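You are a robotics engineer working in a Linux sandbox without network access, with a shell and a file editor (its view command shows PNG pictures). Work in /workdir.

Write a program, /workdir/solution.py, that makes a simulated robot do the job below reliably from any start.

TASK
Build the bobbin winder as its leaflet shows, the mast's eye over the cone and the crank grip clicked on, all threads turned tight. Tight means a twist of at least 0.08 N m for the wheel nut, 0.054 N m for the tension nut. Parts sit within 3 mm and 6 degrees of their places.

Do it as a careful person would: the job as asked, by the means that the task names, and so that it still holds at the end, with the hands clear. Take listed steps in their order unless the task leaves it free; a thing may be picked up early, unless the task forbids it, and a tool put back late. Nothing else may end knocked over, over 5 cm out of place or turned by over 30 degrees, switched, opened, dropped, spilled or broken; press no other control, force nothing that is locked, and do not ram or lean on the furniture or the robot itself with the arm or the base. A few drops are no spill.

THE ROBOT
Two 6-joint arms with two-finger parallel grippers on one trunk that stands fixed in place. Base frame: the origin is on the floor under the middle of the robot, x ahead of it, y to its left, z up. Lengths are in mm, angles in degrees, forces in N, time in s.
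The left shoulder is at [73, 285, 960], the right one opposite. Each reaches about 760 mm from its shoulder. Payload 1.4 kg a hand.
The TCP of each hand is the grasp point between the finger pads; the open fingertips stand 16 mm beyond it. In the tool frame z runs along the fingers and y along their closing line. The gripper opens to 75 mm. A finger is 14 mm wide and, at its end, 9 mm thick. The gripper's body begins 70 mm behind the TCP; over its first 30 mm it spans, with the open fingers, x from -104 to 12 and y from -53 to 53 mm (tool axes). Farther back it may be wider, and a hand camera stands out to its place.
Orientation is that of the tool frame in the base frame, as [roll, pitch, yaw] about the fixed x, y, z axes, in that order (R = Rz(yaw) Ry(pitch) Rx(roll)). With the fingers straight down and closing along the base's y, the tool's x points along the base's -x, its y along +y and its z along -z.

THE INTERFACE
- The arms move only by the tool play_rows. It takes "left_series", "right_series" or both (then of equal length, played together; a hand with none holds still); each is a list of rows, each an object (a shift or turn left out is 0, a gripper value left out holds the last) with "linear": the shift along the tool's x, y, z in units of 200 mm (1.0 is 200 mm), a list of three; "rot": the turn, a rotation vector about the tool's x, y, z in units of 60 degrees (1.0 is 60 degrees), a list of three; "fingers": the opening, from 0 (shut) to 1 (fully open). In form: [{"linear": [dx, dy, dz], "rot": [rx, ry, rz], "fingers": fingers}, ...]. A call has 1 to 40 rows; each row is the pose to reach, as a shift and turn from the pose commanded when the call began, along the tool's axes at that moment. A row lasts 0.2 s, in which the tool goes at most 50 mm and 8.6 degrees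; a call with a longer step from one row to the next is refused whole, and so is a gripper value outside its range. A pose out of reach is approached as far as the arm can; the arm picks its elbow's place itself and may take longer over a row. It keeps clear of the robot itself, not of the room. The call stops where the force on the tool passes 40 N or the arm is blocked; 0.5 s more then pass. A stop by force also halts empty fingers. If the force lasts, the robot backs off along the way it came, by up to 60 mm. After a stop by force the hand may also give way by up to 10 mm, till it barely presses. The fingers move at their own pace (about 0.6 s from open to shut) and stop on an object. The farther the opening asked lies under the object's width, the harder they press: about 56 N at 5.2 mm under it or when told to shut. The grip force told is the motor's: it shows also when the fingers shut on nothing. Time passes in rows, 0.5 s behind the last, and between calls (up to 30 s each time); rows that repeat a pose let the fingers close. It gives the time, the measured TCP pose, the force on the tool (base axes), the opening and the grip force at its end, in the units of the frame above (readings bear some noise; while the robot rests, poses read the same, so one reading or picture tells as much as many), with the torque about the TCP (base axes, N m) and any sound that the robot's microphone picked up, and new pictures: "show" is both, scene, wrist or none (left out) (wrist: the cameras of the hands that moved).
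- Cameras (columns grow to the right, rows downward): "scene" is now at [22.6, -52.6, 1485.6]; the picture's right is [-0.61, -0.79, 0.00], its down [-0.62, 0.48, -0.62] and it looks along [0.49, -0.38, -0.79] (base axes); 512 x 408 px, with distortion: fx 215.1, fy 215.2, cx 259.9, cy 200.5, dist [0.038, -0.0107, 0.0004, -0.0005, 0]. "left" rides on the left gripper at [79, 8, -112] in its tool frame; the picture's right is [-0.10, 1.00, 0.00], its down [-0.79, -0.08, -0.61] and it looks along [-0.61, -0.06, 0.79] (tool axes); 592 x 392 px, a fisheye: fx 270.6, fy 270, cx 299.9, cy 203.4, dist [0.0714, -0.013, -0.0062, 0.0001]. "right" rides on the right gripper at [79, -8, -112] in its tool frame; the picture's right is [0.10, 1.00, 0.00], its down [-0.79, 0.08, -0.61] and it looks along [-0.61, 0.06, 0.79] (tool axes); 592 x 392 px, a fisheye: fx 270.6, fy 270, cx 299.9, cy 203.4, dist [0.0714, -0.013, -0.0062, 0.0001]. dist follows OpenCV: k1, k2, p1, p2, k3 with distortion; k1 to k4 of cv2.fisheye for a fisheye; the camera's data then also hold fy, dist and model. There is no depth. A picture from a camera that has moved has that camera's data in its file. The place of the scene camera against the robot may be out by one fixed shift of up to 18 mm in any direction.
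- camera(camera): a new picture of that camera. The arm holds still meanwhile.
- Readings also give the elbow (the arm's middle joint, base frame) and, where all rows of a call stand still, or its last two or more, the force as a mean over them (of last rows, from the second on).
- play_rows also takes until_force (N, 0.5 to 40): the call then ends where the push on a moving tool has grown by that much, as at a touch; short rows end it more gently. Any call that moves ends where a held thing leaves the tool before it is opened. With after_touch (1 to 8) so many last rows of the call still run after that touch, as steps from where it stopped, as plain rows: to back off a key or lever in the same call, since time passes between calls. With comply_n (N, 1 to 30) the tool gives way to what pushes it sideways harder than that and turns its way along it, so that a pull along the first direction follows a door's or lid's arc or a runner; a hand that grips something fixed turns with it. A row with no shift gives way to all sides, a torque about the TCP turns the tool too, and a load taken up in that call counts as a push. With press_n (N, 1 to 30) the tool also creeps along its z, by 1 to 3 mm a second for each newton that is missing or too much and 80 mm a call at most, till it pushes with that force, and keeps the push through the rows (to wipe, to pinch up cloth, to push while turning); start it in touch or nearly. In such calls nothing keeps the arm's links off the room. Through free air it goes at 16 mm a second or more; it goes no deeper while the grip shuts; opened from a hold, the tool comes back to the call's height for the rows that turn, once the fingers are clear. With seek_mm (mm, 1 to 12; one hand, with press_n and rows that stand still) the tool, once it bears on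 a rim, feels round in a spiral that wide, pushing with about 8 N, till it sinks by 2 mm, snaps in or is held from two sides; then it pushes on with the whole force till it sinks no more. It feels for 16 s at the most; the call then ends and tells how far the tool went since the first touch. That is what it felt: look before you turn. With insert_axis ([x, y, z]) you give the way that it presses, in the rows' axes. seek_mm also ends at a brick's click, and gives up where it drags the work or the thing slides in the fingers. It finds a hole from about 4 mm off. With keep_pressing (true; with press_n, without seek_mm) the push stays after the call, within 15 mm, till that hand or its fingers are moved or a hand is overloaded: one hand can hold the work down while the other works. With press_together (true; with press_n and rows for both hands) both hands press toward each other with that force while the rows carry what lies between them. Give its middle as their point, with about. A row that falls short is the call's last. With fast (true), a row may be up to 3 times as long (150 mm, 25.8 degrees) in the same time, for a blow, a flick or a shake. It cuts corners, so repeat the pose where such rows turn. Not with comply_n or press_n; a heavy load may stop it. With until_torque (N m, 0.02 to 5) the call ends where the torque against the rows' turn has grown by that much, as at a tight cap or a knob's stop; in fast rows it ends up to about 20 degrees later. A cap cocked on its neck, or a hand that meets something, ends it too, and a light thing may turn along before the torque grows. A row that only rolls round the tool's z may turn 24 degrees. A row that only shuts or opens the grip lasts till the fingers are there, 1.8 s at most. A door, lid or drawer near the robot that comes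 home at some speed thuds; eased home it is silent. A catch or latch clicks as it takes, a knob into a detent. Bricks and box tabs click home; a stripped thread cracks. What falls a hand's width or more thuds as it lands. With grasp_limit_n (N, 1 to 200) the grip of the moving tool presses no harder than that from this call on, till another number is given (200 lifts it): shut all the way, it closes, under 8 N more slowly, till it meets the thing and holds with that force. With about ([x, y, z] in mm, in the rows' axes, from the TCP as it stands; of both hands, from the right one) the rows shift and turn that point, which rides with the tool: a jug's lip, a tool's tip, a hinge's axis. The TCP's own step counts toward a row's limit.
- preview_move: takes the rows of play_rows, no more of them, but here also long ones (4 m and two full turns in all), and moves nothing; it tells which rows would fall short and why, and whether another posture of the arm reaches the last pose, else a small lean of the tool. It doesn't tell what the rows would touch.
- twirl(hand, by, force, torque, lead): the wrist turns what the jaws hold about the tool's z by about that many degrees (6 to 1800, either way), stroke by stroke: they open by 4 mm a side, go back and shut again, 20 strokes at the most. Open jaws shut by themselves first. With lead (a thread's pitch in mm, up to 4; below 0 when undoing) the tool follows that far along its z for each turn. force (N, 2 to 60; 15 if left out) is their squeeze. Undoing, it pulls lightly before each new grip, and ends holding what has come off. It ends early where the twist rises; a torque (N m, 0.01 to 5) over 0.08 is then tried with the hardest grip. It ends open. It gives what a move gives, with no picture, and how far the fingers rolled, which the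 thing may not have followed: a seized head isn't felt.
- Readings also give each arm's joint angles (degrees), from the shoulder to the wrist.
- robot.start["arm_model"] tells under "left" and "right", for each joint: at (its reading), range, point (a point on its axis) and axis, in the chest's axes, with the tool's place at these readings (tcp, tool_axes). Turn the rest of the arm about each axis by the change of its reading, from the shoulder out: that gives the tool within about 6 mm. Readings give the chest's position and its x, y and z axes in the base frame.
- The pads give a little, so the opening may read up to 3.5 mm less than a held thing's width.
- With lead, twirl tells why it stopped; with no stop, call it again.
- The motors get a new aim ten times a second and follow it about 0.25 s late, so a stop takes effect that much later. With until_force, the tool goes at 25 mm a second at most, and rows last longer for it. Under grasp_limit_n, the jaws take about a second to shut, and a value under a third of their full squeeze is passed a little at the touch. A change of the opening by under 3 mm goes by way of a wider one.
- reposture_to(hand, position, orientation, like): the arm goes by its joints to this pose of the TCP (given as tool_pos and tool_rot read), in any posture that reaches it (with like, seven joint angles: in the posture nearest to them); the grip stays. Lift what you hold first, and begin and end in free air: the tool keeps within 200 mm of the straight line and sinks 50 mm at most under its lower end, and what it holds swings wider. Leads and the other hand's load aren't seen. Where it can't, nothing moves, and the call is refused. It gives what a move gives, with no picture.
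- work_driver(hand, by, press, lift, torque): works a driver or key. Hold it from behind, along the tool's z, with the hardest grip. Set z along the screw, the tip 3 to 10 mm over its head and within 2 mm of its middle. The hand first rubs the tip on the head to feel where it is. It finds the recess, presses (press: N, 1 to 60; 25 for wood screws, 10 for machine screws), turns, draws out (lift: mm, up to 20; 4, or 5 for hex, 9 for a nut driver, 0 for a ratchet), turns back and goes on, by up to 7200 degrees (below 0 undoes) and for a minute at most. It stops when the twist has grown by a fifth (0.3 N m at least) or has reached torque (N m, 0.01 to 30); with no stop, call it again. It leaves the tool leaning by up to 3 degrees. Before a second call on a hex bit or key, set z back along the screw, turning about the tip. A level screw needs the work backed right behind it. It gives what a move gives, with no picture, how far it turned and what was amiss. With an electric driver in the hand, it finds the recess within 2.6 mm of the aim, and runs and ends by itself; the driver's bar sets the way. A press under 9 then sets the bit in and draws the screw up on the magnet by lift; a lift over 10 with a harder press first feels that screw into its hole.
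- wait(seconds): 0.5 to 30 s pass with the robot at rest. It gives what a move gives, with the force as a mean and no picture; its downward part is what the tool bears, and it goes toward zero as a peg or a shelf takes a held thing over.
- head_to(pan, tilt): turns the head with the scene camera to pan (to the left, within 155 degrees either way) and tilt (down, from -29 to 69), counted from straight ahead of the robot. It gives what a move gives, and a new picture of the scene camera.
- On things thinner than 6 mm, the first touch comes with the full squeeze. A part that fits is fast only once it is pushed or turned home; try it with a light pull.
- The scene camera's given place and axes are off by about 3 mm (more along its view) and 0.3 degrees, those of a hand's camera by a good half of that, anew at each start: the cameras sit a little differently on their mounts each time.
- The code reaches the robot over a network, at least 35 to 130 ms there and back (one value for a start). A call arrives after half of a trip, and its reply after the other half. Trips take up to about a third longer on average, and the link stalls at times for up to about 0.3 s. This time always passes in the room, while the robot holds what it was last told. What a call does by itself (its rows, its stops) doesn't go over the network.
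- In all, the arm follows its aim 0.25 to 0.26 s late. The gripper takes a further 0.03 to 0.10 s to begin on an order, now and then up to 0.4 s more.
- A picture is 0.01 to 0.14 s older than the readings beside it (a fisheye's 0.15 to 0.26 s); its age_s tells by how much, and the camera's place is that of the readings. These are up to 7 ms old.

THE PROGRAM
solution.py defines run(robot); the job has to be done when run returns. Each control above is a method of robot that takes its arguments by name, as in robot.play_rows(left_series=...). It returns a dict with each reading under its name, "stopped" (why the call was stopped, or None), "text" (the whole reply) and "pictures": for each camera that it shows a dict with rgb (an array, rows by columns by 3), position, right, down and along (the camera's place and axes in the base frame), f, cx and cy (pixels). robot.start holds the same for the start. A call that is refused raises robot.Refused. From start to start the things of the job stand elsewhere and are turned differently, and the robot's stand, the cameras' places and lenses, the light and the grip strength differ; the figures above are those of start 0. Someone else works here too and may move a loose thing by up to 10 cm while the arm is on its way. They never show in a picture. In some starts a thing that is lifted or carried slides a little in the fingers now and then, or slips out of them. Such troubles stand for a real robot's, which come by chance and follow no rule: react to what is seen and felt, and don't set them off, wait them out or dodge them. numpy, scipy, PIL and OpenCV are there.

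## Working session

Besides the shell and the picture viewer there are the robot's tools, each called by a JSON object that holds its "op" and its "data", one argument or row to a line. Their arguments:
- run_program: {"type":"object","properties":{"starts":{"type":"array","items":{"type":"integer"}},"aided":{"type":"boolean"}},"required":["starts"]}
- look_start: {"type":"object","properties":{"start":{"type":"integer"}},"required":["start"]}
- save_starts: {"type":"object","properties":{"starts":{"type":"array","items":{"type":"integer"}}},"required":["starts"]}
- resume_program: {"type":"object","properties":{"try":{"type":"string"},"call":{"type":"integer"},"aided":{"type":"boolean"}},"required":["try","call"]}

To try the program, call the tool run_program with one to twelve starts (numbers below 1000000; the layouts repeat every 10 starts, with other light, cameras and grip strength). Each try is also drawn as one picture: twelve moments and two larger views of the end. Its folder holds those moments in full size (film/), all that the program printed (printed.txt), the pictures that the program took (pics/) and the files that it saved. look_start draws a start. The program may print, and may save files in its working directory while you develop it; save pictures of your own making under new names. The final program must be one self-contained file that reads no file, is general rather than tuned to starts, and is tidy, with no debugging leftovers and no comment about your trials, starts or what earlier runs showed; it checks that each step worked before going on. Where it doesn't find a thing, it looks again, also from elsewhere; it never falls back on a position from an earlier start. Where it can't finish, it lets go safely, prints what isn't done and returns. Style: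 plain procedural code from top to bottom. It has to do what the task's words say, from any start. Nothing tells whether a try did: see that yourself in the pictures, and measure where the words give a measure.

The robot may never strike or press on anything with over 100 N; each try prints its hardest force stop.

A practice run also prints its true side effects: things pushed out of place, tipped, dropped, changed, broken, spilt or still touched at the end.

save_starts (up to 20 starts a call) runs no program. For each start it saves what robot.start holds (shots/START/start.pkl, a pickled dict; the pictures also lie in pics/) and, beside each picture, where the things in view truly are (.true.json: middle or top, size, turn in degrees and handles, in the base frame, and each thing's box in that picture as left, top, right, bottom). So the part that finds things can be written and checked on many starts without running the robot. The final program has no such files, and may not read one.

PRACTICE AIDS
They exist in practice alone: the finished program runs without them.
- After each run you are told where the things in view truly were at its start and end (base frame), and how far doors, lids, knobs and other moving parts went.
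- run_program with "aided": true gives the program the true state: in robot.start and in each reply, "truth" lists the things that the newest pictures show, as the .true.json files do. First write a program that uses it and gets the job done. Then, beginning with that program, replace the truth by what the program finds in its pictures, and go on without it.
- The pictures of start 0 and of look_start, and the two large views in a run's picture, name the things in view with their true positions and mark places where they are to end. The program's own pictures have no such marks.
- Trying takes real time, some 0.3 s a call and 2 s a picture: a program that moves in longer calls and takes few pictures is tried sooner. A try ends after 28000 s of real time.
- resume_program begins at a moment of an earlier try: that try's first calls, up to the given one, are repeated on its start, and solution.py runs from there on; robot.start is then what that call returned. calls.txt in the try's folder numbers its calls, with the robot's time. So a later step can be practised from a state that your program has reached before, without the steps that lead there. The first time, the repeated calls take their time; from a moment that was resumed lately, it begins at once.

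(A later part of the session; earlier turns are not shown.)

```bash
cd /workdir; wc -l src/*; cat dev/build.sh; cat src/g_plan.py
```

```text
    98 src/a_geometry.py
    81 src/b_kit.py
   444 src/c_arm.py
   338 src/d_see.py
   263 src/e_room.py
   422 src/f_find.py
   268 src/g_plan.py
   800 src/h_handle.py
  2714 total
#!/bin/sh
# usage: build.sh [experiment file]; "final" leaves the hook out
cd /workdir
if [ "$1" = final ]; then cat src/*.py > solution.py; else cat src/*.py dev/hook.py dev/aid.py $1 > solution.py; fi
python -m py_compile solution.py && wc -l solution.py


# ------------------------------------------------------------------ choosing a grasp

# For each kind: its width where it is held, and how far over its foot the fingers' lowest corner may be.
GRIPS = {"washer": (22, [-2]), "wheel": (26, [13]), "wheel nut": (22, [2]), "crank grip": (17, [17]),
         "spindle": (18, [12]), "tyre": (27, [2]), "bobbin": (20, [1]), "disc": (26, [-2]), "spring": (11, [4]),
         "tension nut": (18, [2]), "rod": (6, [35, 50, 65]), "seat": (20, [10]), "cone": (29, [45, 62]),
         "mast": (4, [48, 70, 95, 120])}
TALL = ("crank grip", "spindle", "spring", "rod", "cone")       # these fall over easily
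EYE_HOLD = 60.0     # farther than this from the mast's stem, the fingers hold its flat eye
MAST_ARM_HOLDS = [SHAPES["mast"][2].T @ shift(0, 0, along) for along in (10, 25, 40, EYE_HOLD + 2)]
TILTS, SPINS = np.r_[-150:-20:10, -20:60:5, 60:151:10], np.arange(0, 360, 10.0)
PAD = 9.0           # from the TCP to the middle of the fingertips
MARGIN = 14.0       # by which the fingers open wider than a part
LIFT = 40.0
HOPELESS = 200.0    # a cost at which a move isn't tried


def grasps_of(part, T):
    """Tool poses in the frame of a part at T, by hold and tilt, and by spin."""
    holds = [shift(0, 0, low) for low in GRIPS[part.kind][1]] + (MAST_ARM_HOLDS if part.kind == "mast" else [])
    holds = np.array([hold @ turn("z", heading((T @ hold)[2])) for hold in holds])
    height = 7 * (abs(np.cos(np.radians(TILTS))) + abs(np.sin(np.radians(TILTS))))
    tilted = shift(0, 0, height) @ pointing(0, TILTS) @ shift(0, 0, -PAD)
    return (holds[:, None, None] @ turn("z", SPINS) @ tilted[:, None]).reshape(-1, len(SPINS), 4, 4)


def off_axis(grasps):
    return norm(apply(grasps, [(0, 0, PAD)])[..., 0, :2], axis=-1)


def over_floor(tools, part):
    """How far the tools must be raised to clear what the part lies on, and how far the fingertips then reach under their middle."""
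    half = GRIPS[part.kind][0] / 2
    tips = apply(tools, [(x, side * (half + y), 16) for y in (1, 5 + MARGIN / 2) for side in (1, -1) for x in (7, -7)]
                 + [(x, side * (half + 8 + MARGIN / 2), z) for side in (1, -1) for x, z in FINGER_STEPS])
    middle = apply(tools, [(0, 0, PAD)])[..., 2]
    floor = floor_under(tips, middle + 2, part)
    lift = np.maximum((floor - tips[..., 2]).max(-1), 0)
    higher = np.maximum(tips[..., :2, 2].min(-1), tips[..., 2:4, 2].min(-1))
    return lift, np.maximum(middle[..., 0], floor.max(-1) + 3) - lift - higher


def tools_for(part, T, grasps):
    return shift(0, 0, over_floor(T @ grasps, part)[0]) @ T @ grasps


def backed_off(tools):
    return shift(0, 0, 12) @ tools @ shift(0, 0, -40)


def crowding(middles, radii, slabs):
    """The cost of coming near the slabs; the first axis counts the poses along one way."""
    return 30 * np.sum(np.exp(-np.maximum(clearance(middles, radii, slabs, 15.0).min(0), -12) / 3) - np.exp(-5), -1)


def opening(part):
    return GRIPS[part.kind][0] + MARGIN


def rate_tools(hand, tools, width, rise, slabs, own=(), spare=0.0):
    """The cost of coming to each tool pose at this opening, and of going up from it by rise, with spare degrees left in every joint."""
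    ways = np.array([shift(0, 0, 4) @ tools, tools @ shift(0, 0, -18), backed_off(tools)]
                    + [shift(0, 0, up) @ tools for up in np.linspace(0, rise, int(rise / 30) + 2)[1:]])
    q = joints_for(hand, ways)
    room, cost = room_in_joints(hand, q).min(0), np.full(tools.shape[:-2], np.inf)
    fine = (room > spare) & (tools[..., 2, 2] < 0.1)
    for some in np.array_split(np.flatnonzero(fine), fine.sum() // 400 + 1) if fine.any() else ():
        joints, count = q.reshape(len(ways), -1, 6)[:, some], 2 * len(FINGER_BALLS)
        middles, radii = arm_balls(hand, joints, hand_balls(width))
        cost.flat[some] = (crowding(middles[..., :count, :], radii[:count], slabs[1:]) + crowding(middles[:3], radii, own)
                           + crowding(middles[..., count:, :], radii[count:] + 3, slabs)
                           + np.maximum(8 - room.flat[some], 0) ** 2 / 3 + np.sum((joints[0, :, 4:] / (45, 75)) ** 2, -1))
    return cost


def rate_sight(hand, tools, spots, part):
    """The cost of what stands between the hand's camera and these spots."""
    eyes = (tools @ mount(hand))[..., :3, 3]
    return 1.5 * np.maximum(8 - sight_gaps(eyes, spots[..., None, :], obstacles(skip=[part], room=False)), 0)


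def pinch_on_arm(grasps):
    """How far the fingers that shut on the mast's stem would push its arm aside, and so turn it."""
    x, y, z = np.moveaxis(apply(inv(grasps), [(*share * MAST_EYE, MAST_TOP) for share in (0.05, 0.1, 0.15, 0.2, 0.3)]), -1, 0)
    depth = np.max([np.minimum(np.minimum(x - front, 7 - x), end - z) for front, end in FINGER_STEPS], 0)
    return np.clip(depth + 4, 0, abs(y)).max(-1)


def pinch_on_others(part, tools, skip):
    """Whether the fingers that shut on a part would catch another loose thing as well."""
    fingers = hand_balls(GRIPS[part.kind][0])[:2 * len(FINGER_BALLS)]
    loose = obstacles(skip=[part, *skip] + [t for t in job.things if t.kind not in GRIPS or t.seat is not None], room=False)
    return (clearance(apply(tools, fingers[:, :3]), fingers[:, 3], loose, 2.0) < 1.5).any(-1)


def rate_taking(hand, part, T, skip=(), to_mount=False):
    """The grasps with which a part at T can be taken, and their costs."""
    grasps = grasps_of(part, T)
    if to_mount:
        grasps = grasps[rate_aiming(hand, part, grasps).min(1) < 50]
    lift, bite = over_floor(T @ grasps, part)
    tools, cost, fine = shift(0, 0, lift) @ T @ grasps, np.full(bite.shape, np.inf), bite > 0.3
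    cost[fine] = 40 * np.exp(-bite[fine] / 1.2) + rate_tools(
        hand, tools[fine], opening(part), LIFT, obstacles(hand, [part, *skip], parked=True), slabs_of([(s, 0) for s in placed(part.shape, T)]))
    cost += (off_axis(grasps) / 20) ** 2 + 60 * (off_axis(grasps) > EYE_HOLD) * (1 - grasps[..., 2, 1] ** 2)
    if part.kind == "mast":
        cost += (off_axis(grasps) < 5) * 4 * pinch_on_arm(grasps) ** 2
    for missed in part.missed:
        cost += 25 * (norm((tools - missed)[..., :3, :3], axis=(-2, -1)) < 0.6)
    fine = cost < HOPELESS
    if fine.any():
        cost[fine] += rate_sight(hand, tools[fine], apply(tools[fine], [(0, 0, PAD)])[:, 0], part)
        cost[fine] += 70 * pinch_on_others(part, tools[fine], skip)
    if len(part.shape) == 1:
        fine &= cost == cost.min(1, keepdims=True)
    order = np.argsort(cost[fine])[:200]
    return grasps[fine][order], cost[fine][order]


def rate_aiming(hand, part, grasps):
    """The cost of guiding a part's foot in these grasps: the camera must show it, steeply, but past the fingers and the cone's own top."""
    eye = grasps @ mount(hand)
    slant = np.degrees(np.arccos(unit(eye[..., :3, 3])[..., 2]))
    sideways, down, _ = np.moveaxis(unit(inv(eye)[..., :3, 3]), -1, 0)
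    lowest = -0.15 if part.kind == "mast" else 0.15
    return ((slant / 55) ** 8 + (part.kind == "cone") * 2 * np.maximum(25 - slant, 0) + (norm(grasps[..., :3, 3], axis=-1) / 50) ** 2
            + (off_axis(grasps) / 3) ** 2 + 200 * np.maximum(np.maximum(down - lowest, -0.55 - down), np.maximum(abs(sideways) - 0.4, 0)))


def rate_putting(hand, part, grasps, goal):
    """The cost of bringing the part to each of the goal's poses (columns) in each grasp (rows)."""
    tools = goal.poses @ grasps[:, None]
    spare = -1.4 if job.arms[hand].holds is part else 0.0
    cost = rate_tools(hand, tools, opening(part), goal.rise, obstacles(hand, [part], parked=True), spare=spare) + goal.costs
    fine = cost < HOPELESS
    if goal.step and fine.any():
        up = shift(0, 0, goal.step.mouth - goal.step.rest + 4)
        cost[fine] += rate_sight(hand, up @ tools[fine], (up @ goal.poses[0])[:3, 3], part)
        cost += rate_aiming(hand, part, grasps)[:, None]
    return cost


def with_stroke(cost):
    """Adds to the cost of each spin that of turning on clockwise from it."""
    ahead = np.maximum.accumulate([np.roll(cost, k, -1) for k in range(1, 17)])
    return cost + 0.6 * np.minimum(ahead - np.minimum(cost, HOPELESS), 60).clip(0).mean(0)


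def rate_carrying(part, T, goal):
    """For each of the goal's poses, the best plan to bring the part there from T."""
    plans = [Record(cost=np.inf, to=to) for to in goal.poses]
    for hand in HANDS:
        grasps, taking = rate_taking(hand, part, T, to_mount=goal.step and part.kind == "mast")
        if len(grasps):
            putting = rate_putting(hand, part, grasps, goal)
            costs = taking[:, None] + (with_stroke(putting) if goal.step and goal.step.twist else putting)
            for plan, column in zip(plans, costs.T):
                if column.min() < plan.cost:
                    vars(plan).update(cost=column.min(), hand=hand, grasp=grasps[np.argmin(column)])
    return plans


def cheapest(plans):
    return min(plans, key=lambda plan: plan.cost, default=Record(cost=np.inf))


def rate_turning(mast, goal):
    """For each way round that the mast can stand in its socket, the cost of lifting it out and in again until it stands right."""
    moves = np.array([[plan.cost + 20 for plan in rate_carrying(mast, T, goal)] for T in goal.poses])
    costs = np.array([0, 150, 150, 150.0])
    for _ in range(3):
        costs = np.minimum(costs, (moves + costs).min(1))
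    return costs


def goal_of(step, part):
    """The poses in which a step may leave its part, with their costs and the height to come down from."""
    yaws, costs = SPINS, 0.0
    if step.kind == "wheel":
        yaws = np.arange(100.0, 261, 20)
        costs = (abs(wrap(heading(job.base.T[:3, 0]) + yaws - heading(-job.base.T[:3, 3]))) / 60) ** 2
    if step.kind == "mast":
        yaws = np.arange(0, 360, 90.0)
    place = apply(first(step.host).T, (*step.at, step.rest))
    goal = Record(poses=pose(job.base.T[:3, :3], place) @ turn("z", yaws), costs=costs, rise=step.top - step.rest + 15, step=step)
    if step.kind == "mast":
        goal.costs = part.turning = rate_turning(part, goal) if part.turning is None else part.turning
    return goal


def free_places(part, count):
    """A goal of some poses in which the part can rest on the table, away from everything else."""
    rests = turn("z", np.arange(0, 360, 20))
    if part.kind == "mast":
        rests = (rests[:, None] @ shift(-90, 0, 5.6) @ turn("y", 91)
                 @ turn("z", np.array([94, -94, 120, -120]) - heading(MAST_EYE))).reshape(-1, 4, 4)
    elif part.kind == "rod":
        rests = rests @ on_its_side(part)
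    elif not upright(part):
        rests = np.vstack([rests, rests @ on_its_side(part)])
    x, y = np.meshgrid(np.arange(-400, -20, 20.0), np.arange(60 - job.wall, -10, 20.0))
    poses = (job.bench @ shift(x.ravel(), y.ravel(), 0)[:, None] @ rests).reshape(-1, 4, 4)
    poses[:, 2, 3] += TABLE - job.bench[2, 3]
    poses = np.random.default_rng(len(job.sightings)).permutation(poses)[:4000]
    balls = part_balls(part.shape)
    middles = apply(poses, balls[:, :3])
    gaps = clearance(middles, balls[:, 3], obstacles(skip=[part])[1:], 70.0).min(-1)
    reach = np.min([norm(middles.mean(1) - shoulder(hand), axis=-1) for hand in HANDS], 0)
    costs = 40 * np.exp(-gaps / 14) + 100 * (~on_bench(middles, 25).all(1) | (middles[..., 0].min(1) < 270) | (gaps < 12))
    chosen = np.argsort(np.round((costs + ((reach - 460) / 60) ** 2) / 5), kind="stable")[:count]
    raised = (part.kind == "mast") * (apply(poses[chosen], [(*MAST_EYE, MAST_TOP)])[:, 0, 2] > TABLE + 20)
    return Record(poses=poses[chosen], costs=costs[chosen] + 30 * raised, rise=LIFT, step=None)


def plan_detour(part, goal):
    """The best plan to lay the part down elsewhere; with a goal, its cost includes that of taking the part on from there."""
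    plans = sorted(rate_carrying(part, part.T, free_places(part, 100)), key=lambda plan: plan.cost)
    plans = [plan for plan in plans[:40] if plan.cost < min(plans[0].cost + 40, HOPELESS)]
    for plan in plans:
        plan.cost += min(cheapest(rate_carrying(part, plan.to, goal)).cost, HOPELESS) if goal else 0.0
    return cheapest(plans)


def taking_cost(part, T, skip=()):
    return min(np.min(rate_taking(hand, part, T, skip)[1], initial=HOPELESS) for hand in HANDS)


def plan_drag(part):
    """The best plan to set the shut fingertips on a flat part, and to draw it over the table to a handier place."""
    spots = apply(part.T, [(0, 0, part.shape[0].z[-1])])
    if part.kind == "mast":
        spots = apply(part.T, [(0, 0, 36), (0, 0, 22), (*MAST_EYE, MAST_TOP), (0, 0, 8)]) + np.outer((4.5, 4.5, 1, 4.5), UP)
    dislike = 12 * np.arange(len(spots)) + job.rng.uniform(0, 8 * job.attempt, len(spots))
    balls, ways = part_balls(placed(part.shape, part.T)), 80 * turn("z", np.arange(0, 360, 20))[:, :3, 0]
    swept = balls[:, :3] + np.linspace(0.3, 1.1, 4)[:, None, None, None] * ways[:, None]
    ends = spots.mean(0) + ways
    costs = (crowding(swept, balls[:, 3], obstacles(skip=[part])[1:]) + 200 * ~on_bench(ends, 40)
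             + np.min([norm(ends - shoulder(hand), axis=1) for hand in HANDS], 0) / 4
             + 40 * np.exp(-(apply(inv(job.bench), ends)[:, 1] + job.wall) / 60))
    way, plans = ways[np.argmin(costs)], []
    yaw, tilt, roll = (a.ravel() for a in np.meshgrid(range(-60, 61, 15), [0, 15, 30, 40, 45, 50, 55], range(-90, 91, 30)))
    for hand in HANDS:
        turns = pointing(heading(spots[0] - shoulder(hand)) + yaw, tilt) @ turn("z", roll)
        corners = apply(turns, [(x, y, 16) for x in (7, -7) for y in (5, -5)])
        weights = np.exp(corners[..., 2:].min(1, keepdims=True) - corners[..., 2:])
        tools = pose(place=spots[:, None] - 0.03 * way - (weights * corners).sum(1) / weights.sum(1)) @ turns
        slabs = obstacles(hand, [part], parked=True)
        cost = rate_tools(hand, tools, 0, 10, slabs) + rate_tools(hand, shift(*way) @ tools, 0, 10, slabs) + dislike[:, None]
        plans.append(Record(cost=cost.min(), hand=hand, way=way, tool=tools.reshape(-1, 4, 4)[np.argmin(cost)],
                            spot=spots[np.argmin(cost.min(1))]))
    return cheapest(plans)


def hindrance(part):
    """The loose thing that lies on the part or on the base, or badly hinders taking the part, or None."""
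    balls, cost = part_balls(placed(part.shape, part.T)), taking_cost(part, part.T)
    over_base = np.vstack([part_balls(placed([bar((-110, y, 10), (120, y, 10), 6)], job.base.T)) for y in (-48, -24, 0, 24, 48)])
    balls = np.vstack([balls, over_base])
    for thing in sorted(job.things, key=lambda t: t.kind != "mast"):
        if thing is not part and thing.kind in GRIPS and thing.T is not None and thing.seat is None:
            slabs = slabs_of([(s, 0) for s in placed(thing.shape, thing.T)])
            on_top = clearance(balls[:, :3] + np.arange(4, 60, 5)[:, None, None] * UP, balls[:, 3], slabs).min() < 1
            near = norm(middle_of(thing) - middle_of(part)) < 220
            if on_top and not upright(thing) or near and cost > 30 and taking_cost(part, part.T, [thing]) < cost - 25:
                return thing
    return None
```

```bash
cd /workdir; cat src/h_handle.py
```

```text
# ------------------------------------------------------------------ making sure of a thing

HOLDERS = {"washer": "board", "disc": "board", "rod": "block"}


def recalibrate():
    calibrate()
    for thing in job.things:
        if thing.seat is not None:
            thing.T = job.base.T @ thing.seat


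def find_base_again():
    """Looks for the base round its last place. If it has moved, the earlier sightings keep the old site."""
    views = []
    for distance, search in ((260, 20), (380, 110), (380, 110)):
        views.append(look_at(job.base.T[:3, 3] + PLATE * UP, distance, before=views))
        found = sight_base(views[-1], search, keep=False)
        if found.good:
            moved = step_of(inv(job.base.T) @ found.T)
            if norm(moved[2:5] * (2, 1, 1)) > 6:
                old = Record(T=job.base.T)
                for sighting in job.sightings:
                    sighting.site = old if sighting.site is job.base else sighting.site
                job.base.T = old.T @ motion(moved * (0, 0, 1, 1, 1, 0))
            remember(found, job.base)
            return recalibrate()
    raise Trouble("the base was not found")


def check_holder(views, holder):
    """Looks whether the board or the block has been moved."""
    stood = holder.T
    if stood is not None:
        suppose(holder, stood, 4)
        if judge(views, holder, 8).rating > 0.62:
            return
    holder.T = None
    holder.T = holder.T if find(views, holder) else stood


def find_again(thing):
    """Looks for a thing that isn't where it was: round that place first, then all over the bench. After trouble, it may have fallen."""
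    last, thing.T, thing.seat, views = thing.T, None, None, []
    holder = next((t for t in job.things if t.kind == HOLDERS.get(thing.kind)), None)
    with suppress(OutOfSight):
        views += [] if last is None else [look_at(np.r_[last[:2, 3], TABLE], 260)]
    for more in (list, scan_bench):
        views += more()
        if not views:
            continue
        if holder:
            check_holder(views, holder)
        fallen = job.attempt and thing.kind != "mast" and all(g.rating < 0.9 for g in guesses_about(views, thing))
        if find(views, thing, fallen_poses(views, thing) if fallen else ()):
            thing.unseen = False
            return
    raise Trouble(f"the {thing.kind} was not found")


def find_lost(part, rest):
    """Looks for a part that has left the hand unseen. Till it is found, it is taken to have dropped into its place."""
    job.unknown = [(s, 0.0) for s in placed(part.shape, rest)]
    try:
        find_again(part)
    except Trouble:
        part.T, part.unseen = rest, True
        raise
    finally:
        job.unknown = []


def inspect_mast(mast, hands):
    """Settles the lying mast's pose with three pictures by one hand, and anew if it lies elsewhere; tells whether it showed."""
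    for _ in range(3):
        last, spot, views = mast.T, np.r_[middle_of(mast)[:2], TABLE + 8], []
        for _ in range(3):
            views.append(look_at(spot, 230, [views[0].hand] if views else hands, views, [mast]))
        best = max(polish_mast(views, mast, last) + guesses_about(views, mast), default=Record(rating=0, T=last, doubt=mast.doubt),
                   key=lambda guess: guess.rating - min(norm((guess.T - last)[:3, 3]) / 250, 0.5) ** 2)
        mast.T, mast.doubt, hands = best.T, best.doubt, HANDS
        if best.rating < 0.65 or norm((middle_of(mast) - spot)[:2]) < 30:
            return best.rating > 0.72
    return False


def inspect_part(part, hands):
    """Settles a part's pose with a close look from above, and from another side if need be; tells whether it showed.

    Where the fingers have missed it twice, what shows there isn't trusted.
    """
    views = []
    suppose(part, part.T, 4, 2 if part.kind == "rod" else 0.3)
    for _ in range(2) if misses_at(part, part.T) != 2 else ():
        views.append(look_at(middle_of(part), 190, hands, views, [part]))
        if part.kind == "wheel" and sight(views[-1], part, 10).good:
            turn_to_crank(views, part)
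        found = sight(views[-1], part, 10)
        if found.good and found.score > 0.42 + 0.03 * job.attempt:
            return True
    return False


def inspect(part, hands=HANDS):
    """Makes sure of a loose part's pose, and finds the part anew if it isn't there."""
    with suppress(OutOfSight):
        if part.T is not None and not part.unseen and (inspect_mast if part.kind == "mast" else inspect_part)(part, hands):
            return
    find_again(part)
    if part.kind == "mast":
        found = part.T
        part.T = part.T if inspect_mast(part, HANDS) else found


def anchor(view, keep=True, usual=np.eye(4)):
    """Corrects a picture's camera pose by the base in it, or else by the usual offset.

    Gives the base's offset as the arm reads it, and whether the base is missing where it should show.
    """
    found = sight_base(view, keep=keep)
    offset = found.T @ inv(job.base.T) if found.score > 0.5 and found.count > 25 else usual
    view.T = inv(offset) @ view.T
    return offset, found.score <= 0.5 and found.count > 90


def set_seat(thing, T):
    thing.T, thing.seat, thing.unseen = T, inv(job.base.T) @ T, False


def sight_crank(view, within):
    """Corrects how the wheel on its axle is turned; tells whether the crank pin showed."""
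    wheel = first("wheel")
    wheel.T = job.base.T @ shift(*AXLE, STEPS[1].rest) @ turn("z", heading(wheel.seat[:3, 0]))
    if not turn_to_crank([view], wheel, within):
        wheel.T = job.base.T @ wheel.seat
        return False
    set_seat(wheel, wheel.T)
    return True


def inspect_crank():
    views, wheel = [], first("wheel")
    for _ in range(3):
        views.append(look_at(middle_of(wheel) + 10 * UP, 190, HANDS, views, [wheel]))
        anchor(views[-1])
        if sight_crank(views[-1], 180):
            return
    raise Trouble("the crank pin was not found")


def fit_seated(views, part, T):
    """Fits a part that should sit at T in all these pictures; gives its mean score and pose."""
    cover, play = others(part, T[:3, 3]), {"rod": 6.5, "mast": 3.0}.get(part.kind)
    doubt = {"cone": (1, 1, 1.5, 3, 3, 1), "mast": (0.7, 0.7, 4, 0.6, 0.6, 1)}.get(part.kind, (1, 1, 1.5, 0.6, 0.6, 1))
    T = leaning(views, part.shape, T, play, cover) if play else T
    fits = [fit(view, part.shape, T, doubt, 0, cover) for view in views]
    fitted = T @ motion(np.mean([step_of(inv(T) @ found.T) for found in fits], 0))
    if part.kind == "cone":     # it stands level, and its middle shows better than its foot
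        fitted = pose(place=((fitted - T) @ (0, 0, 47, 1))[:3]) @ T
    return Record(score=np.mean([found.score * (found.count > 15) for found in fits]), T=fitted)


def rod_pose():
    return job.base.T @ shift(*HOLE, STEPS[11].rest)


def sight_rod(view):
    """Corrects how the rod leans in its wide hole, if the picture clearly shows another lean."""
    rod = first("rod")
    found, known = fit_seated([view], rod, rod_pose()), fit(view, rod.shape, rod.T, np.full(6, 0.3), 0, others(rod, rod.T[:3, 3]))
    if found.score > max(0.45, known.score + 0.1) and known.count > 40:
        set_seat(rod, found.T)


def held_doubt(part, hand):
    """How a part may lie otherwise in the fingers, and the likeliest shift. A small part's distance hardly shows, and is kept."""
    ray = unit(part.grasped[:3, 3] - mount(hand)[:3, 3])
    likely, unlikely = 1.5 * np.cross(ray, (0, 1, 0)), 0.25 * ray
    if part.kind == "mast":
        likely, unlikely = 2 * part.axis, 0.5 * np.cross(part.axis, (0, 1, 0))
    if part.kind == "cone":
        likely, unlikely = 4 * part.axis, 2 * np.cross(part.axis, (0, 1, 0))
    moves = np.array([(0, 0, 0, *likely), (0, 0, 0, *unlikely), (0, 0, 0, 0, 1, 0), (0.5, 0, 0, 0, 0, 0), (0, 1, 0, 0, 0, 0), (0, 0, 0.5, 0, 0, 0)])
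    steps = step_of(inv(part.grasped) @ shift(0, 0, PAD) @ motion(moves) @ shift(0, 0, -PAD) @ part.grasped)
    spin = np.diag([0, 0, 2.0 * (part.kind in ("mast", "wheel")), 0, 0, 0]) ** 2
    return steps.T @ steps + spin + 1e-4 * np.eye(6), likely


def sight_held(view, part, touching=False):
    """Corrects the pose of a part in the hand, which may have slid or, if it is long, swung there on the way."""
    if not has_hold(view.hand):
        raise Trouble(f"the {part.kind} has left the hand")
    T, (doubt, likely) = view.T @ inv(mount(view.hand)), held_doubt(part, view.hand)
    cover, pads = others(part, T[:3, 3]), T @ shift(0, 0, PAD)
    shares = {"mast": (0, 1, -1, 2, -2), "cone": (0, 1, -1, 2, -2), "rod": (1, 0, 2)}.get(part.kind, (0, 1, -1))
    starts = np.array([(share, side) for share in shares for side in ((0, 1.5, -1.5) if part.kind == "mast" else (0,))])
    fits = [fit(view, part.shape, T @ shift(*share * likely + (0, side, 0)) @ part.grasped, doubt, 0, cover) for share, side in starts]
    found = fits[np.argmax([f.score for f in fits] - abs(starts - starts[0]) @ (0.04, 0.02))]
    if found.score < max(0.75 * part.clearness, 0.5 * (part.kind == "mast")) and not touching:
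        swings = (0, -7, 7, -15, 15, -25, 25) if part.kind in ("mast", "cone", "rod", "wheel") else (0,)
        slips = [(down, angle) for down in (0, 3, 6, 10, 14) for angle in swings]
        fits = [fit(view, part.shape, shift(0, 0, -down) @ pads @ turn("y", angle) @ inv(pads) @ T @ part.grasped, 2 * doubt, 0, cover)
                for down, angle in slips]
        again = fits[np.argmax([f.score for f in fits] - abs(np.array(slips)) @ (0.004, 0.006))]
        if again.score > max(found.score + 0.2, 0.5):
            part.slid += norm(((inv(T) @ again.T) - part.grasped)[:3, 3])
            found, part.grasped = again, inv(T) @ again.T
    part.in_hand = inv(T) @ found.T
    return found


# ------------------------------------------------------------------ taking and laying down

def note_hold(part, before, grasp):
    """Notes a part's pose in the hand once the pads have closed: in their middle, and square to them."""
    pad = apply(grasp, (0, 0, PAD))
    axis = before[:3, :3] @ (UP if off_axis(grasp) < 5 else np.r_[MAST_EYE, 0])
    part.axis, part.clearness, part.slid = unit(axis * (1, 0, 1)), 0.5, 0.0
    square = aligned(axis, part.axis)
    if off_axis(grasp) > EYE_HOLD:
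        square = aligned(before[:3, 2], np.sign(before[1, 2]) * np.array([0, 1.0, 0]))
    part.in_hand = part.grasped = shift(0, 0, PAD) @ square @ shift(0, -apply(before, pad)[1], -PAD) @ before


def approach(hand, part, grasp):
    """Brings the open fingers round the part by sight. A second look counts half, since the fingers then hide some of it."""
    height, touch = middle_of(part)[2], over_floor(part.T @ grasp, part)[0] > 1
    travel(hand, backed_off(tools_for(part, part.T, grasp)), opening(part))
    for search, share in ((8, 1.0), (0, 0.5)):
        seen, part.T = part.T, shift(0, 0, height - middle_of(part)[2]) @ part.T
        found = fit_thing(look(hand), part, search)
        good = found.good or found.score > 0.55
        part.T = seen @ motion(good * share * step_of(inv(seen) @ found.T))
        if search and not good and part.seat is None:
            raise Trouble(f"the {part.kind} isn't where it was")
        target = shift(0, 0, 4 * touch) @ tools_for(part, part.T, grasp)
        if norm((tool(hand) - target)[:3, 3] * (1, 1, 1 - 0.6 * touch)) > 1.6:
            arrive(hand, target)
    if touch:
        land(hand, tools_for(part, part.T, grasp), PAD * UP, 2)
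        relax(hand)


def pick(hand, part, grasp, lift=True):
    """Takes a part in this grasp, and lifts it. A grasp that fails is shunned from then on."""
    arm, width = job.arms[hand], GRIPS[part.kind][0]
    part.missed.append(part.T @ grasp)
    approach(hand, part, grasp)
    before = inv(tool(hand)) @ part.T
    grip(hand, 0)
    if not (has_hold(hand) and 0.6 * width - 2 < arm.width < 1.3 * width + 7):
        part.seat, part.unseen = None, part.seat is not None
        raise Trouble(f"the fingers missed the {part.kind}")
    part.missed.pop()
    note_hold(part, before, grasp)
    arm.holds = part
    if lift:
        part.seat = None
        slide(hand, shift(0, 0, LIFT) @ tool(hand), 8)
        part.clearness = sight_held(look(hand), part).score


def back_away(hand):
    """Draws the hand a little away from where it is, on the freest of a few ways."""
    T = tool(hand)
    ways = np.array([backed_off(T), T @ shift(0, 0, -30), shift(0, 0, 35) @ T, shift(*25 * unit(shoulder(hand) - T[:3, 3]) + 12 * UP) @ T])
    gaps = gaps_at(hand, ways, job.arms[hand].width, obstacles(hand), load_of(hand)).min(-1)
    slide(hand, ways[np.argmax(np.minimum(gaps, 1))], 10)


def let_go(hand):
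    """Opens the hand where it is and draws it away."""
    arm = job.arms[hand]
    relax(hand)
    if arm.holds:
        arm.holds.T, arm.holds.unseen = where(arm.holds), True
    grip(hand, arm.width + MARGIN)
    arm.holds = None
    back_away(hand)


def lay_down(hand, part, T):
    """Lays the held part on the table in the pose T."""
    travel(hand, shift(0, 0, 25) @ T @ inv(part.in_hand))
    sight_held(look(hand), part)
    slide(hand, shift(0, 0, 6) @ T @ inv(part.in_hand), 6)
    land(hand, T @ inv(part.in_hand), PAD * UP, 2)
    let_go(hand)
    suppose(part, T, 3)
    part.unseen = False


def put_away(hand):
    """Lays the held part on a free place."""
    part = job.arms[hand].holds
    places = free_places(part, 60)
    costs = rate_putting(hand, part, inv(part.in_hand)[None], places)[0]
    if costs.min() > HOPELESS:
        raise Trouble(f"there is no place for the {part.kind}")
    lay_down(hand, part, places.poses[np.argmin(costs)])


def move_aside(part, plan):
    pick(plan.hand, part, plan.grasp)
    lay_down(plan.hand, part, plan.to)


def drag(part, plan):
    """Sets the shut fingertips on a part and draws it over the table."""
    hand, spot = plan.hand, apply(inv(part.T), plan.spot)
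    travel(hand, backed_off(plan.tool), 0)
    suppose(part, part.T, 4, 1, 2)
    sight(look(hand), part, 8)
    land(hand, shift(*apply(part.T, spot) - plan.spot) @ plan.tool, 16 * UP, 3)
    force_through(hand, loaded(hand, pose(place=np.linspace(0, 1, 20)[:, None] * plan.way) @ tool(hand), 16 * UP, -4.5 * UP))
    part.T = shift(*0.85 * plan.way) @ part.T
    relax(hand)
    back_away(hand)


def fetch(part, step):
    """Takes the part in a grasp that suits its step. What hinders is laid aside; the part itself is dragged or laid elsewhere if need be."""
    for moves in range(6):
        goal = goal_of(step, part)
        if part.seat is None:
            nearest = cheapest(rate_carrying(part, part.T, goal) if part.T is not None else [])
            inspect(part, [nearest.hand] if nearest.cost < HOPELESS else HANDS)
        else:
            suppose(part, part.T, 2, 0.5, 1)
        hinders = hindrance(part)
        if hinders:
            inspect(hinders)
            detour = plan_detour(hinders, None)
            if detour.cost < HOPELESS:
                move_aside(hinders, detour)
< truncated lines 338-460 >
...this middle, in all directions."""
    beat = np.arange(1, 40)[:, None] * np.pi / 3
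    angle = beat / 13 + job.rng.uniform(0, np.pi)
    way = np.hstack([np.cos(angle), np.sin(angle), 0 * angle]) * (beat < beat[-1])
    twist = (3 * radius - 1) * np.sin(beat[:, 0] * 4 / 13) * (work.part.kind == "mast")
    tools = pose(place=radius * np.sin(beat) * way) @ tool_over(work, (*middle[:2], foot_of(work)[2]), twist)
    force_through(work.hand, loaded(work.hand, tools, work.part.in_hand[:3, 3], newtons * (0.2 * np.cos(beat - 0.5) * way - UP)))


def withdraw(work):
    """Lifts the part off the mouth, gently. If it doesn't come, it counts as mounted."""
    relax(work.hand)
    foot = foot_of(work)
    for height in np.linspace(foot[2], work.clear, int((work.clear - foot[2]) / 9) + 2)[1:]:
        press(work.hand, tool_over(work, (*foot[:2], height), turned_by(work)), 3)
        if foot_of(work)[2] < height - 11:
            set_seat(work.part, inv(work.offset) @ where(work.part))
            raise Trouble(f"the {work.part.kind} is stuck")
    work.part.seat = None


def is_astray(work):
    foot = foot_of(work)
    return norm(foot[:2]) > {"spring": 5.5, "mast": 8}.get(work.part.kind, 12) or foot[2] < work.seat - 7


def has_entered(work):
    if -3.5 < foot_of(work)[2] < -2:
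        bear_down(work, 4)
    if work.part.kind == "mast" and foot_of(work)[2] < -3.5 and is_astray(work):
        measure(work, True)
    return foot_of(work)[2] < -3.5 and not (work.part.kind == "mast" and is_astray(work))


def lower_cone(work):
    """The cone's wide mouth needs no search: it is led down by sight and centred on its seat. Tells whether it got there."""
    aim, start = np.zeros(3), foot_of(work)[2] - work.seat
    for height in [h for h in (50, 32, 16, 5) if h < start + 6] + [-1, 4, -1, 4, -1]:
        press(work.hand, tool_over(work, aim + (work.seat + height) * UP), 4)
        foot = measure(work, True)
        if foot[2] - work.seat > height + 8:
            return False
        if height < 0 and norm(foot[:2]) < 1.3:
            break
        aim = np.clip(aim - 0.6 * foot, -4, 4) * (1, 1, 0)
    return True


def lower(work):
    """Lowers the entered part bit by bit; where it snags, it is pressed harder and rubbed.

    Tells whether it got to its seat or, the first time, so far in that it can be left to drop there.
    """
    kind, snags = work.part.kind, 0
    if kind == "seat":
        set_seat(first("rod"), rod_pose())
        work.mouth = work.offset @ mouth_of(work.step)
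    middle = np.clip(0.5 * foot_of(work), -1.5, 1.5) * (1, 1, 0) * (kind != "seat")
    for _ in range(30):
        before = foot_of(work)[2]
        if before - work.seat > 3:
            press(work.hand, tool_over(work, middle + max(before - 9, work.seat - 1) * UP), 3)
            if before - foot_of(work)[2] > 3:
                continue
        bear_down(work, (4 if before - work.seat < 5 else 3) + 2 * snags)
        foot = measure(work, True)
        if foot[2] - work.seat < 1.8 - min(GRIPS[kind][1][0], 0) + 0.5 * snags:
            return not is_astray(work)
        if before - foot[2] < 2:
            snags += 1
            if snags > (3 if foot[2] < -6 else 1):
                return foot[2] < (-14 if kind == "mast" else -8) and not is_astray(work) and work.part.seat is None
            rub(work, middle * (snags % 2 == 0), 1.5 + 0.5 * snags, 2 + 0.5 * snags)
    return False


def has_clicked():
    return [sound for sound in job.heard if sound in ("heard: snap", "heard: pop")][-1:] == ["heard: snap"]


def click_on(work):
    """Presses the crank grip until it clicks; the wheel may have turned along."""
    for newtons in (4, 8, 14, 22):
        bear_down(work, newtons)
        if has_clicked():
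            foot, wheel = measure(work, True), first("wheel")
            set_seat(wheel, wheel.T @ turn("z", heading(apply(inv(wheel.T) @ mouth_of(work.step), foot))))
            return True
    return False


def goes_home(work):
    """Whether the part that is pressed on the mouth has entered, and could then be brought to its seat."""
    return has_entered(work) and {"crank grip": click_on, "cone": lower_cone}.get(work.part.kind, lower)(work)


def turned_by(work):
    """How far the hand has turned clockwise from the start of its stroke."""
    return wrap(work.yaw - heading((inv(work.mouth) @ where(work.part))[:3, 0]) - 80) + 80


def swing(work, place, to, sink=0.0, newtons=0.0, **options):
    """Turns the hand about the nut's axis to this point of its stroke; meanwhile it sinks and presses."""
    share = np.linspace(0, 1, int(abs(to - turned_by(work)) / 7.4) + 2)[1:]
    tools = tool_over(work, place - sink * share[:, None] * UP, to + (turned_by(work) - to) * (1 - share))
    return force_through(work.hand, loaded(work.hand, tools, work.part.in_hand[:3, 3], -newtons * UP), **options)


def holds_fast(work):
    """Tries with a light pull whether the nut has caught its thread."""
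    relax(work.hand)
    before = measure(work, True)
    press(work.hand, shift(0, 0, 9) @ tool(work.hand))
    return measure(work, True)[2] - before[2] < 2.5


def catches(work, middle):
    """Turns the nut that is pressed on the thread by a stroke; tells whether it has caught."""
    rub(work, middle, 1.0)
    swing(work, np.r_[middle[:2], foot_of(work)[2]], work.stroke, newtons=2.5)
    return holds_fast(work)


def tighten(work):
    """Turns the nut that has caught, stroke by stroke, until the twist rises early in a stroke that follows a stop."""
    hand, nut, stopped = work.hand, work.part, False
    relax(hand)
    place = foot_of(work) * (0.5, 0.5, 1)
    for _ in range(int(4500 / work.stroke)):
        set_seat(nut, mouth_of(work.step) @ shift(0, 0, place[2]))
        grip(hand, GRIPS[nut.kind][0] + 10)
        swing(work, place, 0)
        grip(hand, 0, 35)
        if job.arms[hand].width < 0.7 * GRIPS[nut.kind][0]:
            break
        reply = swing(work, place, work.stroke, work.stroke / 360, until_torque=2.5 * work.step.twist)
        if reply["stopped"] and stopped and turned_by(work) < 60 and measure(work, True)[2] - work.seat < 3:
            return
        stopped, place[2] = bool(reply["stopped"]), max(place[2] - turned_by(work) / 360, work.seat - 0.5)
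    raise Trouble(f"the {nut.kind} didn't get tight")


def likeliest(errors, belief):
    """The middle of the densest cluster of weighted errors."""
    near = np.exp(-0.5 * np.sum((errors[:300, None, :2] - errors[:, :2]) ** 2, -1) / 0.7 ** 2) * belief
    weights = near[np.argmax(near.sum(1))]
    return weights @ errors / weights.sum()


def likely_errors(work):
    """Samples of how far the held part's foot may lie from where it seems: along the camera's ray, and where a long part swings."""
    T, slid = inv(work.mouth) @ tool(work.hand), 0.3 * work.part.slid
    ray, swing = unit(foot_of(work) - (T @ mount(work.hand))[:3, 3]), np.cross(T[:3, 1], UP)
    far, swung, aside = {"mast": (0, 2 + slid, 0.7), "rod": (1.2 + slid, 1, 0.35)}.get(work.part.kind, (1.2 + slid, 0, 0.35))
    return job.rng.standard_t(3, (2000, 5)) @ np.vstack([far * ray, swung * swing, aside * np.eye(3)])


def search_mouth(work):
    """Lands the held part on the mouth, and rubs it over the rim where it doesn't drop in; tells whether it went home or caught.

    A picture hardly tells how far along the camera's ray the part lies. The height of a touch does, and each miss
    rules some errors out.
    """
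    hand, twist, errors = work.hand, work.step.twist, likely_errors(work)
    belief, drift = np.ones(len(errors)), np.zeros(3)
    for attempt in range(7):
        follow(hand, way_down(hand, tool_over(work, 5 * UP - drift), 7))
        if not attempt:
            drift = np.clip(0.5 * measure(work), -1.5, 1.5) * (1, 1, 0)
        land(hand, tool_over(work, -drift), work.part.in_hand[:3, 3], 2.5)
        if not twist and goes_home(work):
            return True
        foot = measure(work, True)
        drift = np.clip(drift + 0.4 * foot, -2.5, 2.5) * (1, 1, 0)
        belief = belief * (np.exp(-0.5 * ((foot - work.error + errors)[:, 2] - 0.1) ** 2 / 0.7 ** 2) + 0.1)
        work.error, middle = likeliest(errors, belief), -0.5 * drift
        if twist and norm(foot_of(work)[:2]) < 2 and catches(work, middle):
            return True
        for radius in (2, 2.7) if not twist and foot_of(work)[2] > -5 else ():
            rub(work, middle, radius + 0.2 * attempt)
            if goes_home(work):
                return True
            middle = np.clip(middle - 0.6 * foot_of(work), -3.5, 3.5)
        belief = belief * (1 - 0.6 * np.exp(-0.5 * np.sum((errors - work.error)[:, :2] ** 2, 1) / (0.6 if twist else 1.0) ** 2))
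        work.error = likeliest(errors, belief)
        withdraw(work)
        slide(hand, tool_over(work, work.clear * UP), 14)
        measure(work)
    return False


def put_on(work):
    """Brings the held part to its seat, from where it already is if it has been let go there; a nut only onto its thread."""
    step, job.heard = work.step, []
    if work.part.seat is not None:
        foot = measure(work, True)
        if step.kind == "cone":     # pictures from other sides have told its distance better
            ray = unit((inv(work.mouth) @ tool(work.hand) @ mount(work.hand))[:3, 3] * (1, 1, 0))
            work.error = 0.8 * ray * (ray @ ((inv(mouth_of(step)) @ job.base.T @ work.part.seat)[:3, 3] - foot))
        if holds_fast(work) if step.twist else goes_home(work):
            return
        withdraw(work)
    travel(work.hand, tool_over(work, (step.top - step.mouth + work.clear) * UP))
    work.watched = step.kind == "mast" and watch(work)
    measure(work)
    if not (lower_cone if step.kind == "cone" else search_mouth)(work):
        withdraw(work)
        raise Trouble(f"the {step.kind} didn't go on")


def fit_mounted(views, part, step, yaw):
    """Fits of a part that was let go over its place: resting there, and ever higher up."""
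    rests = rest_of(step) @ turn("z", yaw + np.arange(0, 360, 90 if part.kind == "mast" else 360))
    fits = [fit_seated(views, part, T) for T in rests]
    best = np.argmax([found.score + 0.05 * (found is fits[0]) for found in fits])
    return [fits[best]] + [fit_seated(views, part, rests[best] @ shift(0, 0, rise)) for rise in np.arange(3, 2 + step.mouth - step.rest, 3)]


def is_seated(part, step, views):
    """Looks from up to three sides whether the part that was let go sits in its place; if not, notes where it is."""
    yaw = 90 * np.round(yaw_on_base(part.T) / 90) if part.kind == "mast" else yaw_on_base(part.T)
    rest, tall = rest_of(step) @ turn("z", yaw), part.kind in ("rod", "cone", "mast")
    felt = part.seat is not None
    for count in (1, 2, 3):
        set_seat(part, rest)
        if len(views) < count:
            views.append(look_at(middle_of(part), 200 + 40 * tall, HANDS, views, [part], 1 - 0.35 * tall))
        anchor(views[-1])
        if count > 1 or not tall:
            fits = fit_mounted(views, part, step, yaw)
            best = max(fits, key=lambda found: found.score + 0.12 * (found is fits[0]))
            if best.score > 0.42 and norm((best.T - rest)[:3, 3]) < (2 if part.kind == "cone" else 2.5):
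                set_seat(part, best.T)
                return True
    guesses = []
    for T, doubt, search in [(best.T, 0.5, 0)] + [(rest, 8, 16)] * (not tall):
        suppose(part, T, doubt)
        guesses.append(judge(views, part, search))
    best = max(guesses, key=lambda guess: guess.rating)
    if best.rating > 0.52:
        set_seat(part, best.T)
        return norm((best.T - rest)[:3, 3]) < 2
    try:
        find_lost(part, rest)
    except Trouble:
        if tall or not felt:
            raise
        print(f"The {part.kind} was felt to go home; it shows poorly there, and nowhere else.")
        set_seat(part, rest)
    return part.seat is not None


def eye_is_over_cone(mast):
    return abs(yaw_on_base(mast.T)) < 45


def is_at_mouth(part, step):
    return part.T is not None and norm((part.T - mouth_of(step))[:2, 3]) < 15 + part.shape[0].r.max()


def fit_on(part, step):
    """One attempt at a step of the leaflet; tells whether the part then sits in its place."""
    hand = next((hand for hand in HANDS if job.arms[hand].holds is part), None)
    if not hand and part.unseen and not is_at_mouth(part, step):
        find_lost(part, rest_of(step))
    if not hand and part.unseen:
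        seated = is_seated(part, step, []) and not step.twist
    else:
        if step.host == "wheel" and not hand:
            inspect_crank()
        work = plan_work(hand or fetch(part, step), part, step)
        put_on(work)
        if step.twist:
            tighten(work)
        set_seat(part, mouth_of(step) @ shift(0, 0, work.seat) @ turn("z", work.yaw))
        let_go(work.hand)
        seated = step.kind == "crank grip" and has_clicked() or is_seated(part, step, [look(work.hand)])
    recalibrate()
    if step.kind == "crank grip":
        return seated and has_clicked()
    return seated and (step.kind != "mast" or eye_is_over_cone(part))


def recover(keep=None):
    """Gets both hands clear after trouble, and free of any part but keep."""
    for hand, arm in job.arms.items():
        part = arm.holds
        try:
            if part and part.seat is None and has_hold(hand):
                if part is not keep:
                    put_away(hand)
            elif part or not is_parked(hand):
                let_go(hand)
        except Trouble as trouble:
            print(f"The {hand} hand didn't get clear: {trouble}")


def do_step(step):
    part = next(thing for thing in job.things if thing.kind == step.kind and not thing.done)
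    for job.attempt in range(14):
        set_room(job.bench, job.leaflet, job.wall, max(7.0 - job.attempt, 2.0))
        try:
            if job.attempt:
                find_base_again()
            part.done = fit_on(part, step)
            if part.done:
                return
        except Trouble as trouble:
            print(f"Trying the {step.kind} again: {trouble}")
            recover(part if job.attempt % 2 == 0 or part.kind == "rod" else None)
    raise Trouble(f"the {step.kind} could not be fitted")


def get_ready():
    for job.attempt in range(4):
        try:
            find_parts(survey_room())
            job.unknown = []
            return
        except Trouble as trouble:
            print(f"Looking round again: {trouble}")
            recover()
    raise Trouble("the work place could not be surveyed")


def run(robot):
    to_do = list(STEPS)
    try:
        wake(robot)
        get_ready()
        while to_do:
            do_step(to_do[0])
            to_do.pop(0)
    except Trouble as trouble:
        print(f"Not done ({trouble}):", ", ".join(step.kind for step in to_do))
        recover()
    for hand in HANDS:
        try:
            park(hand)
        except Trouble as trouble:
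            print(f"The {hand} hand isn't parked: {trouble}")
```

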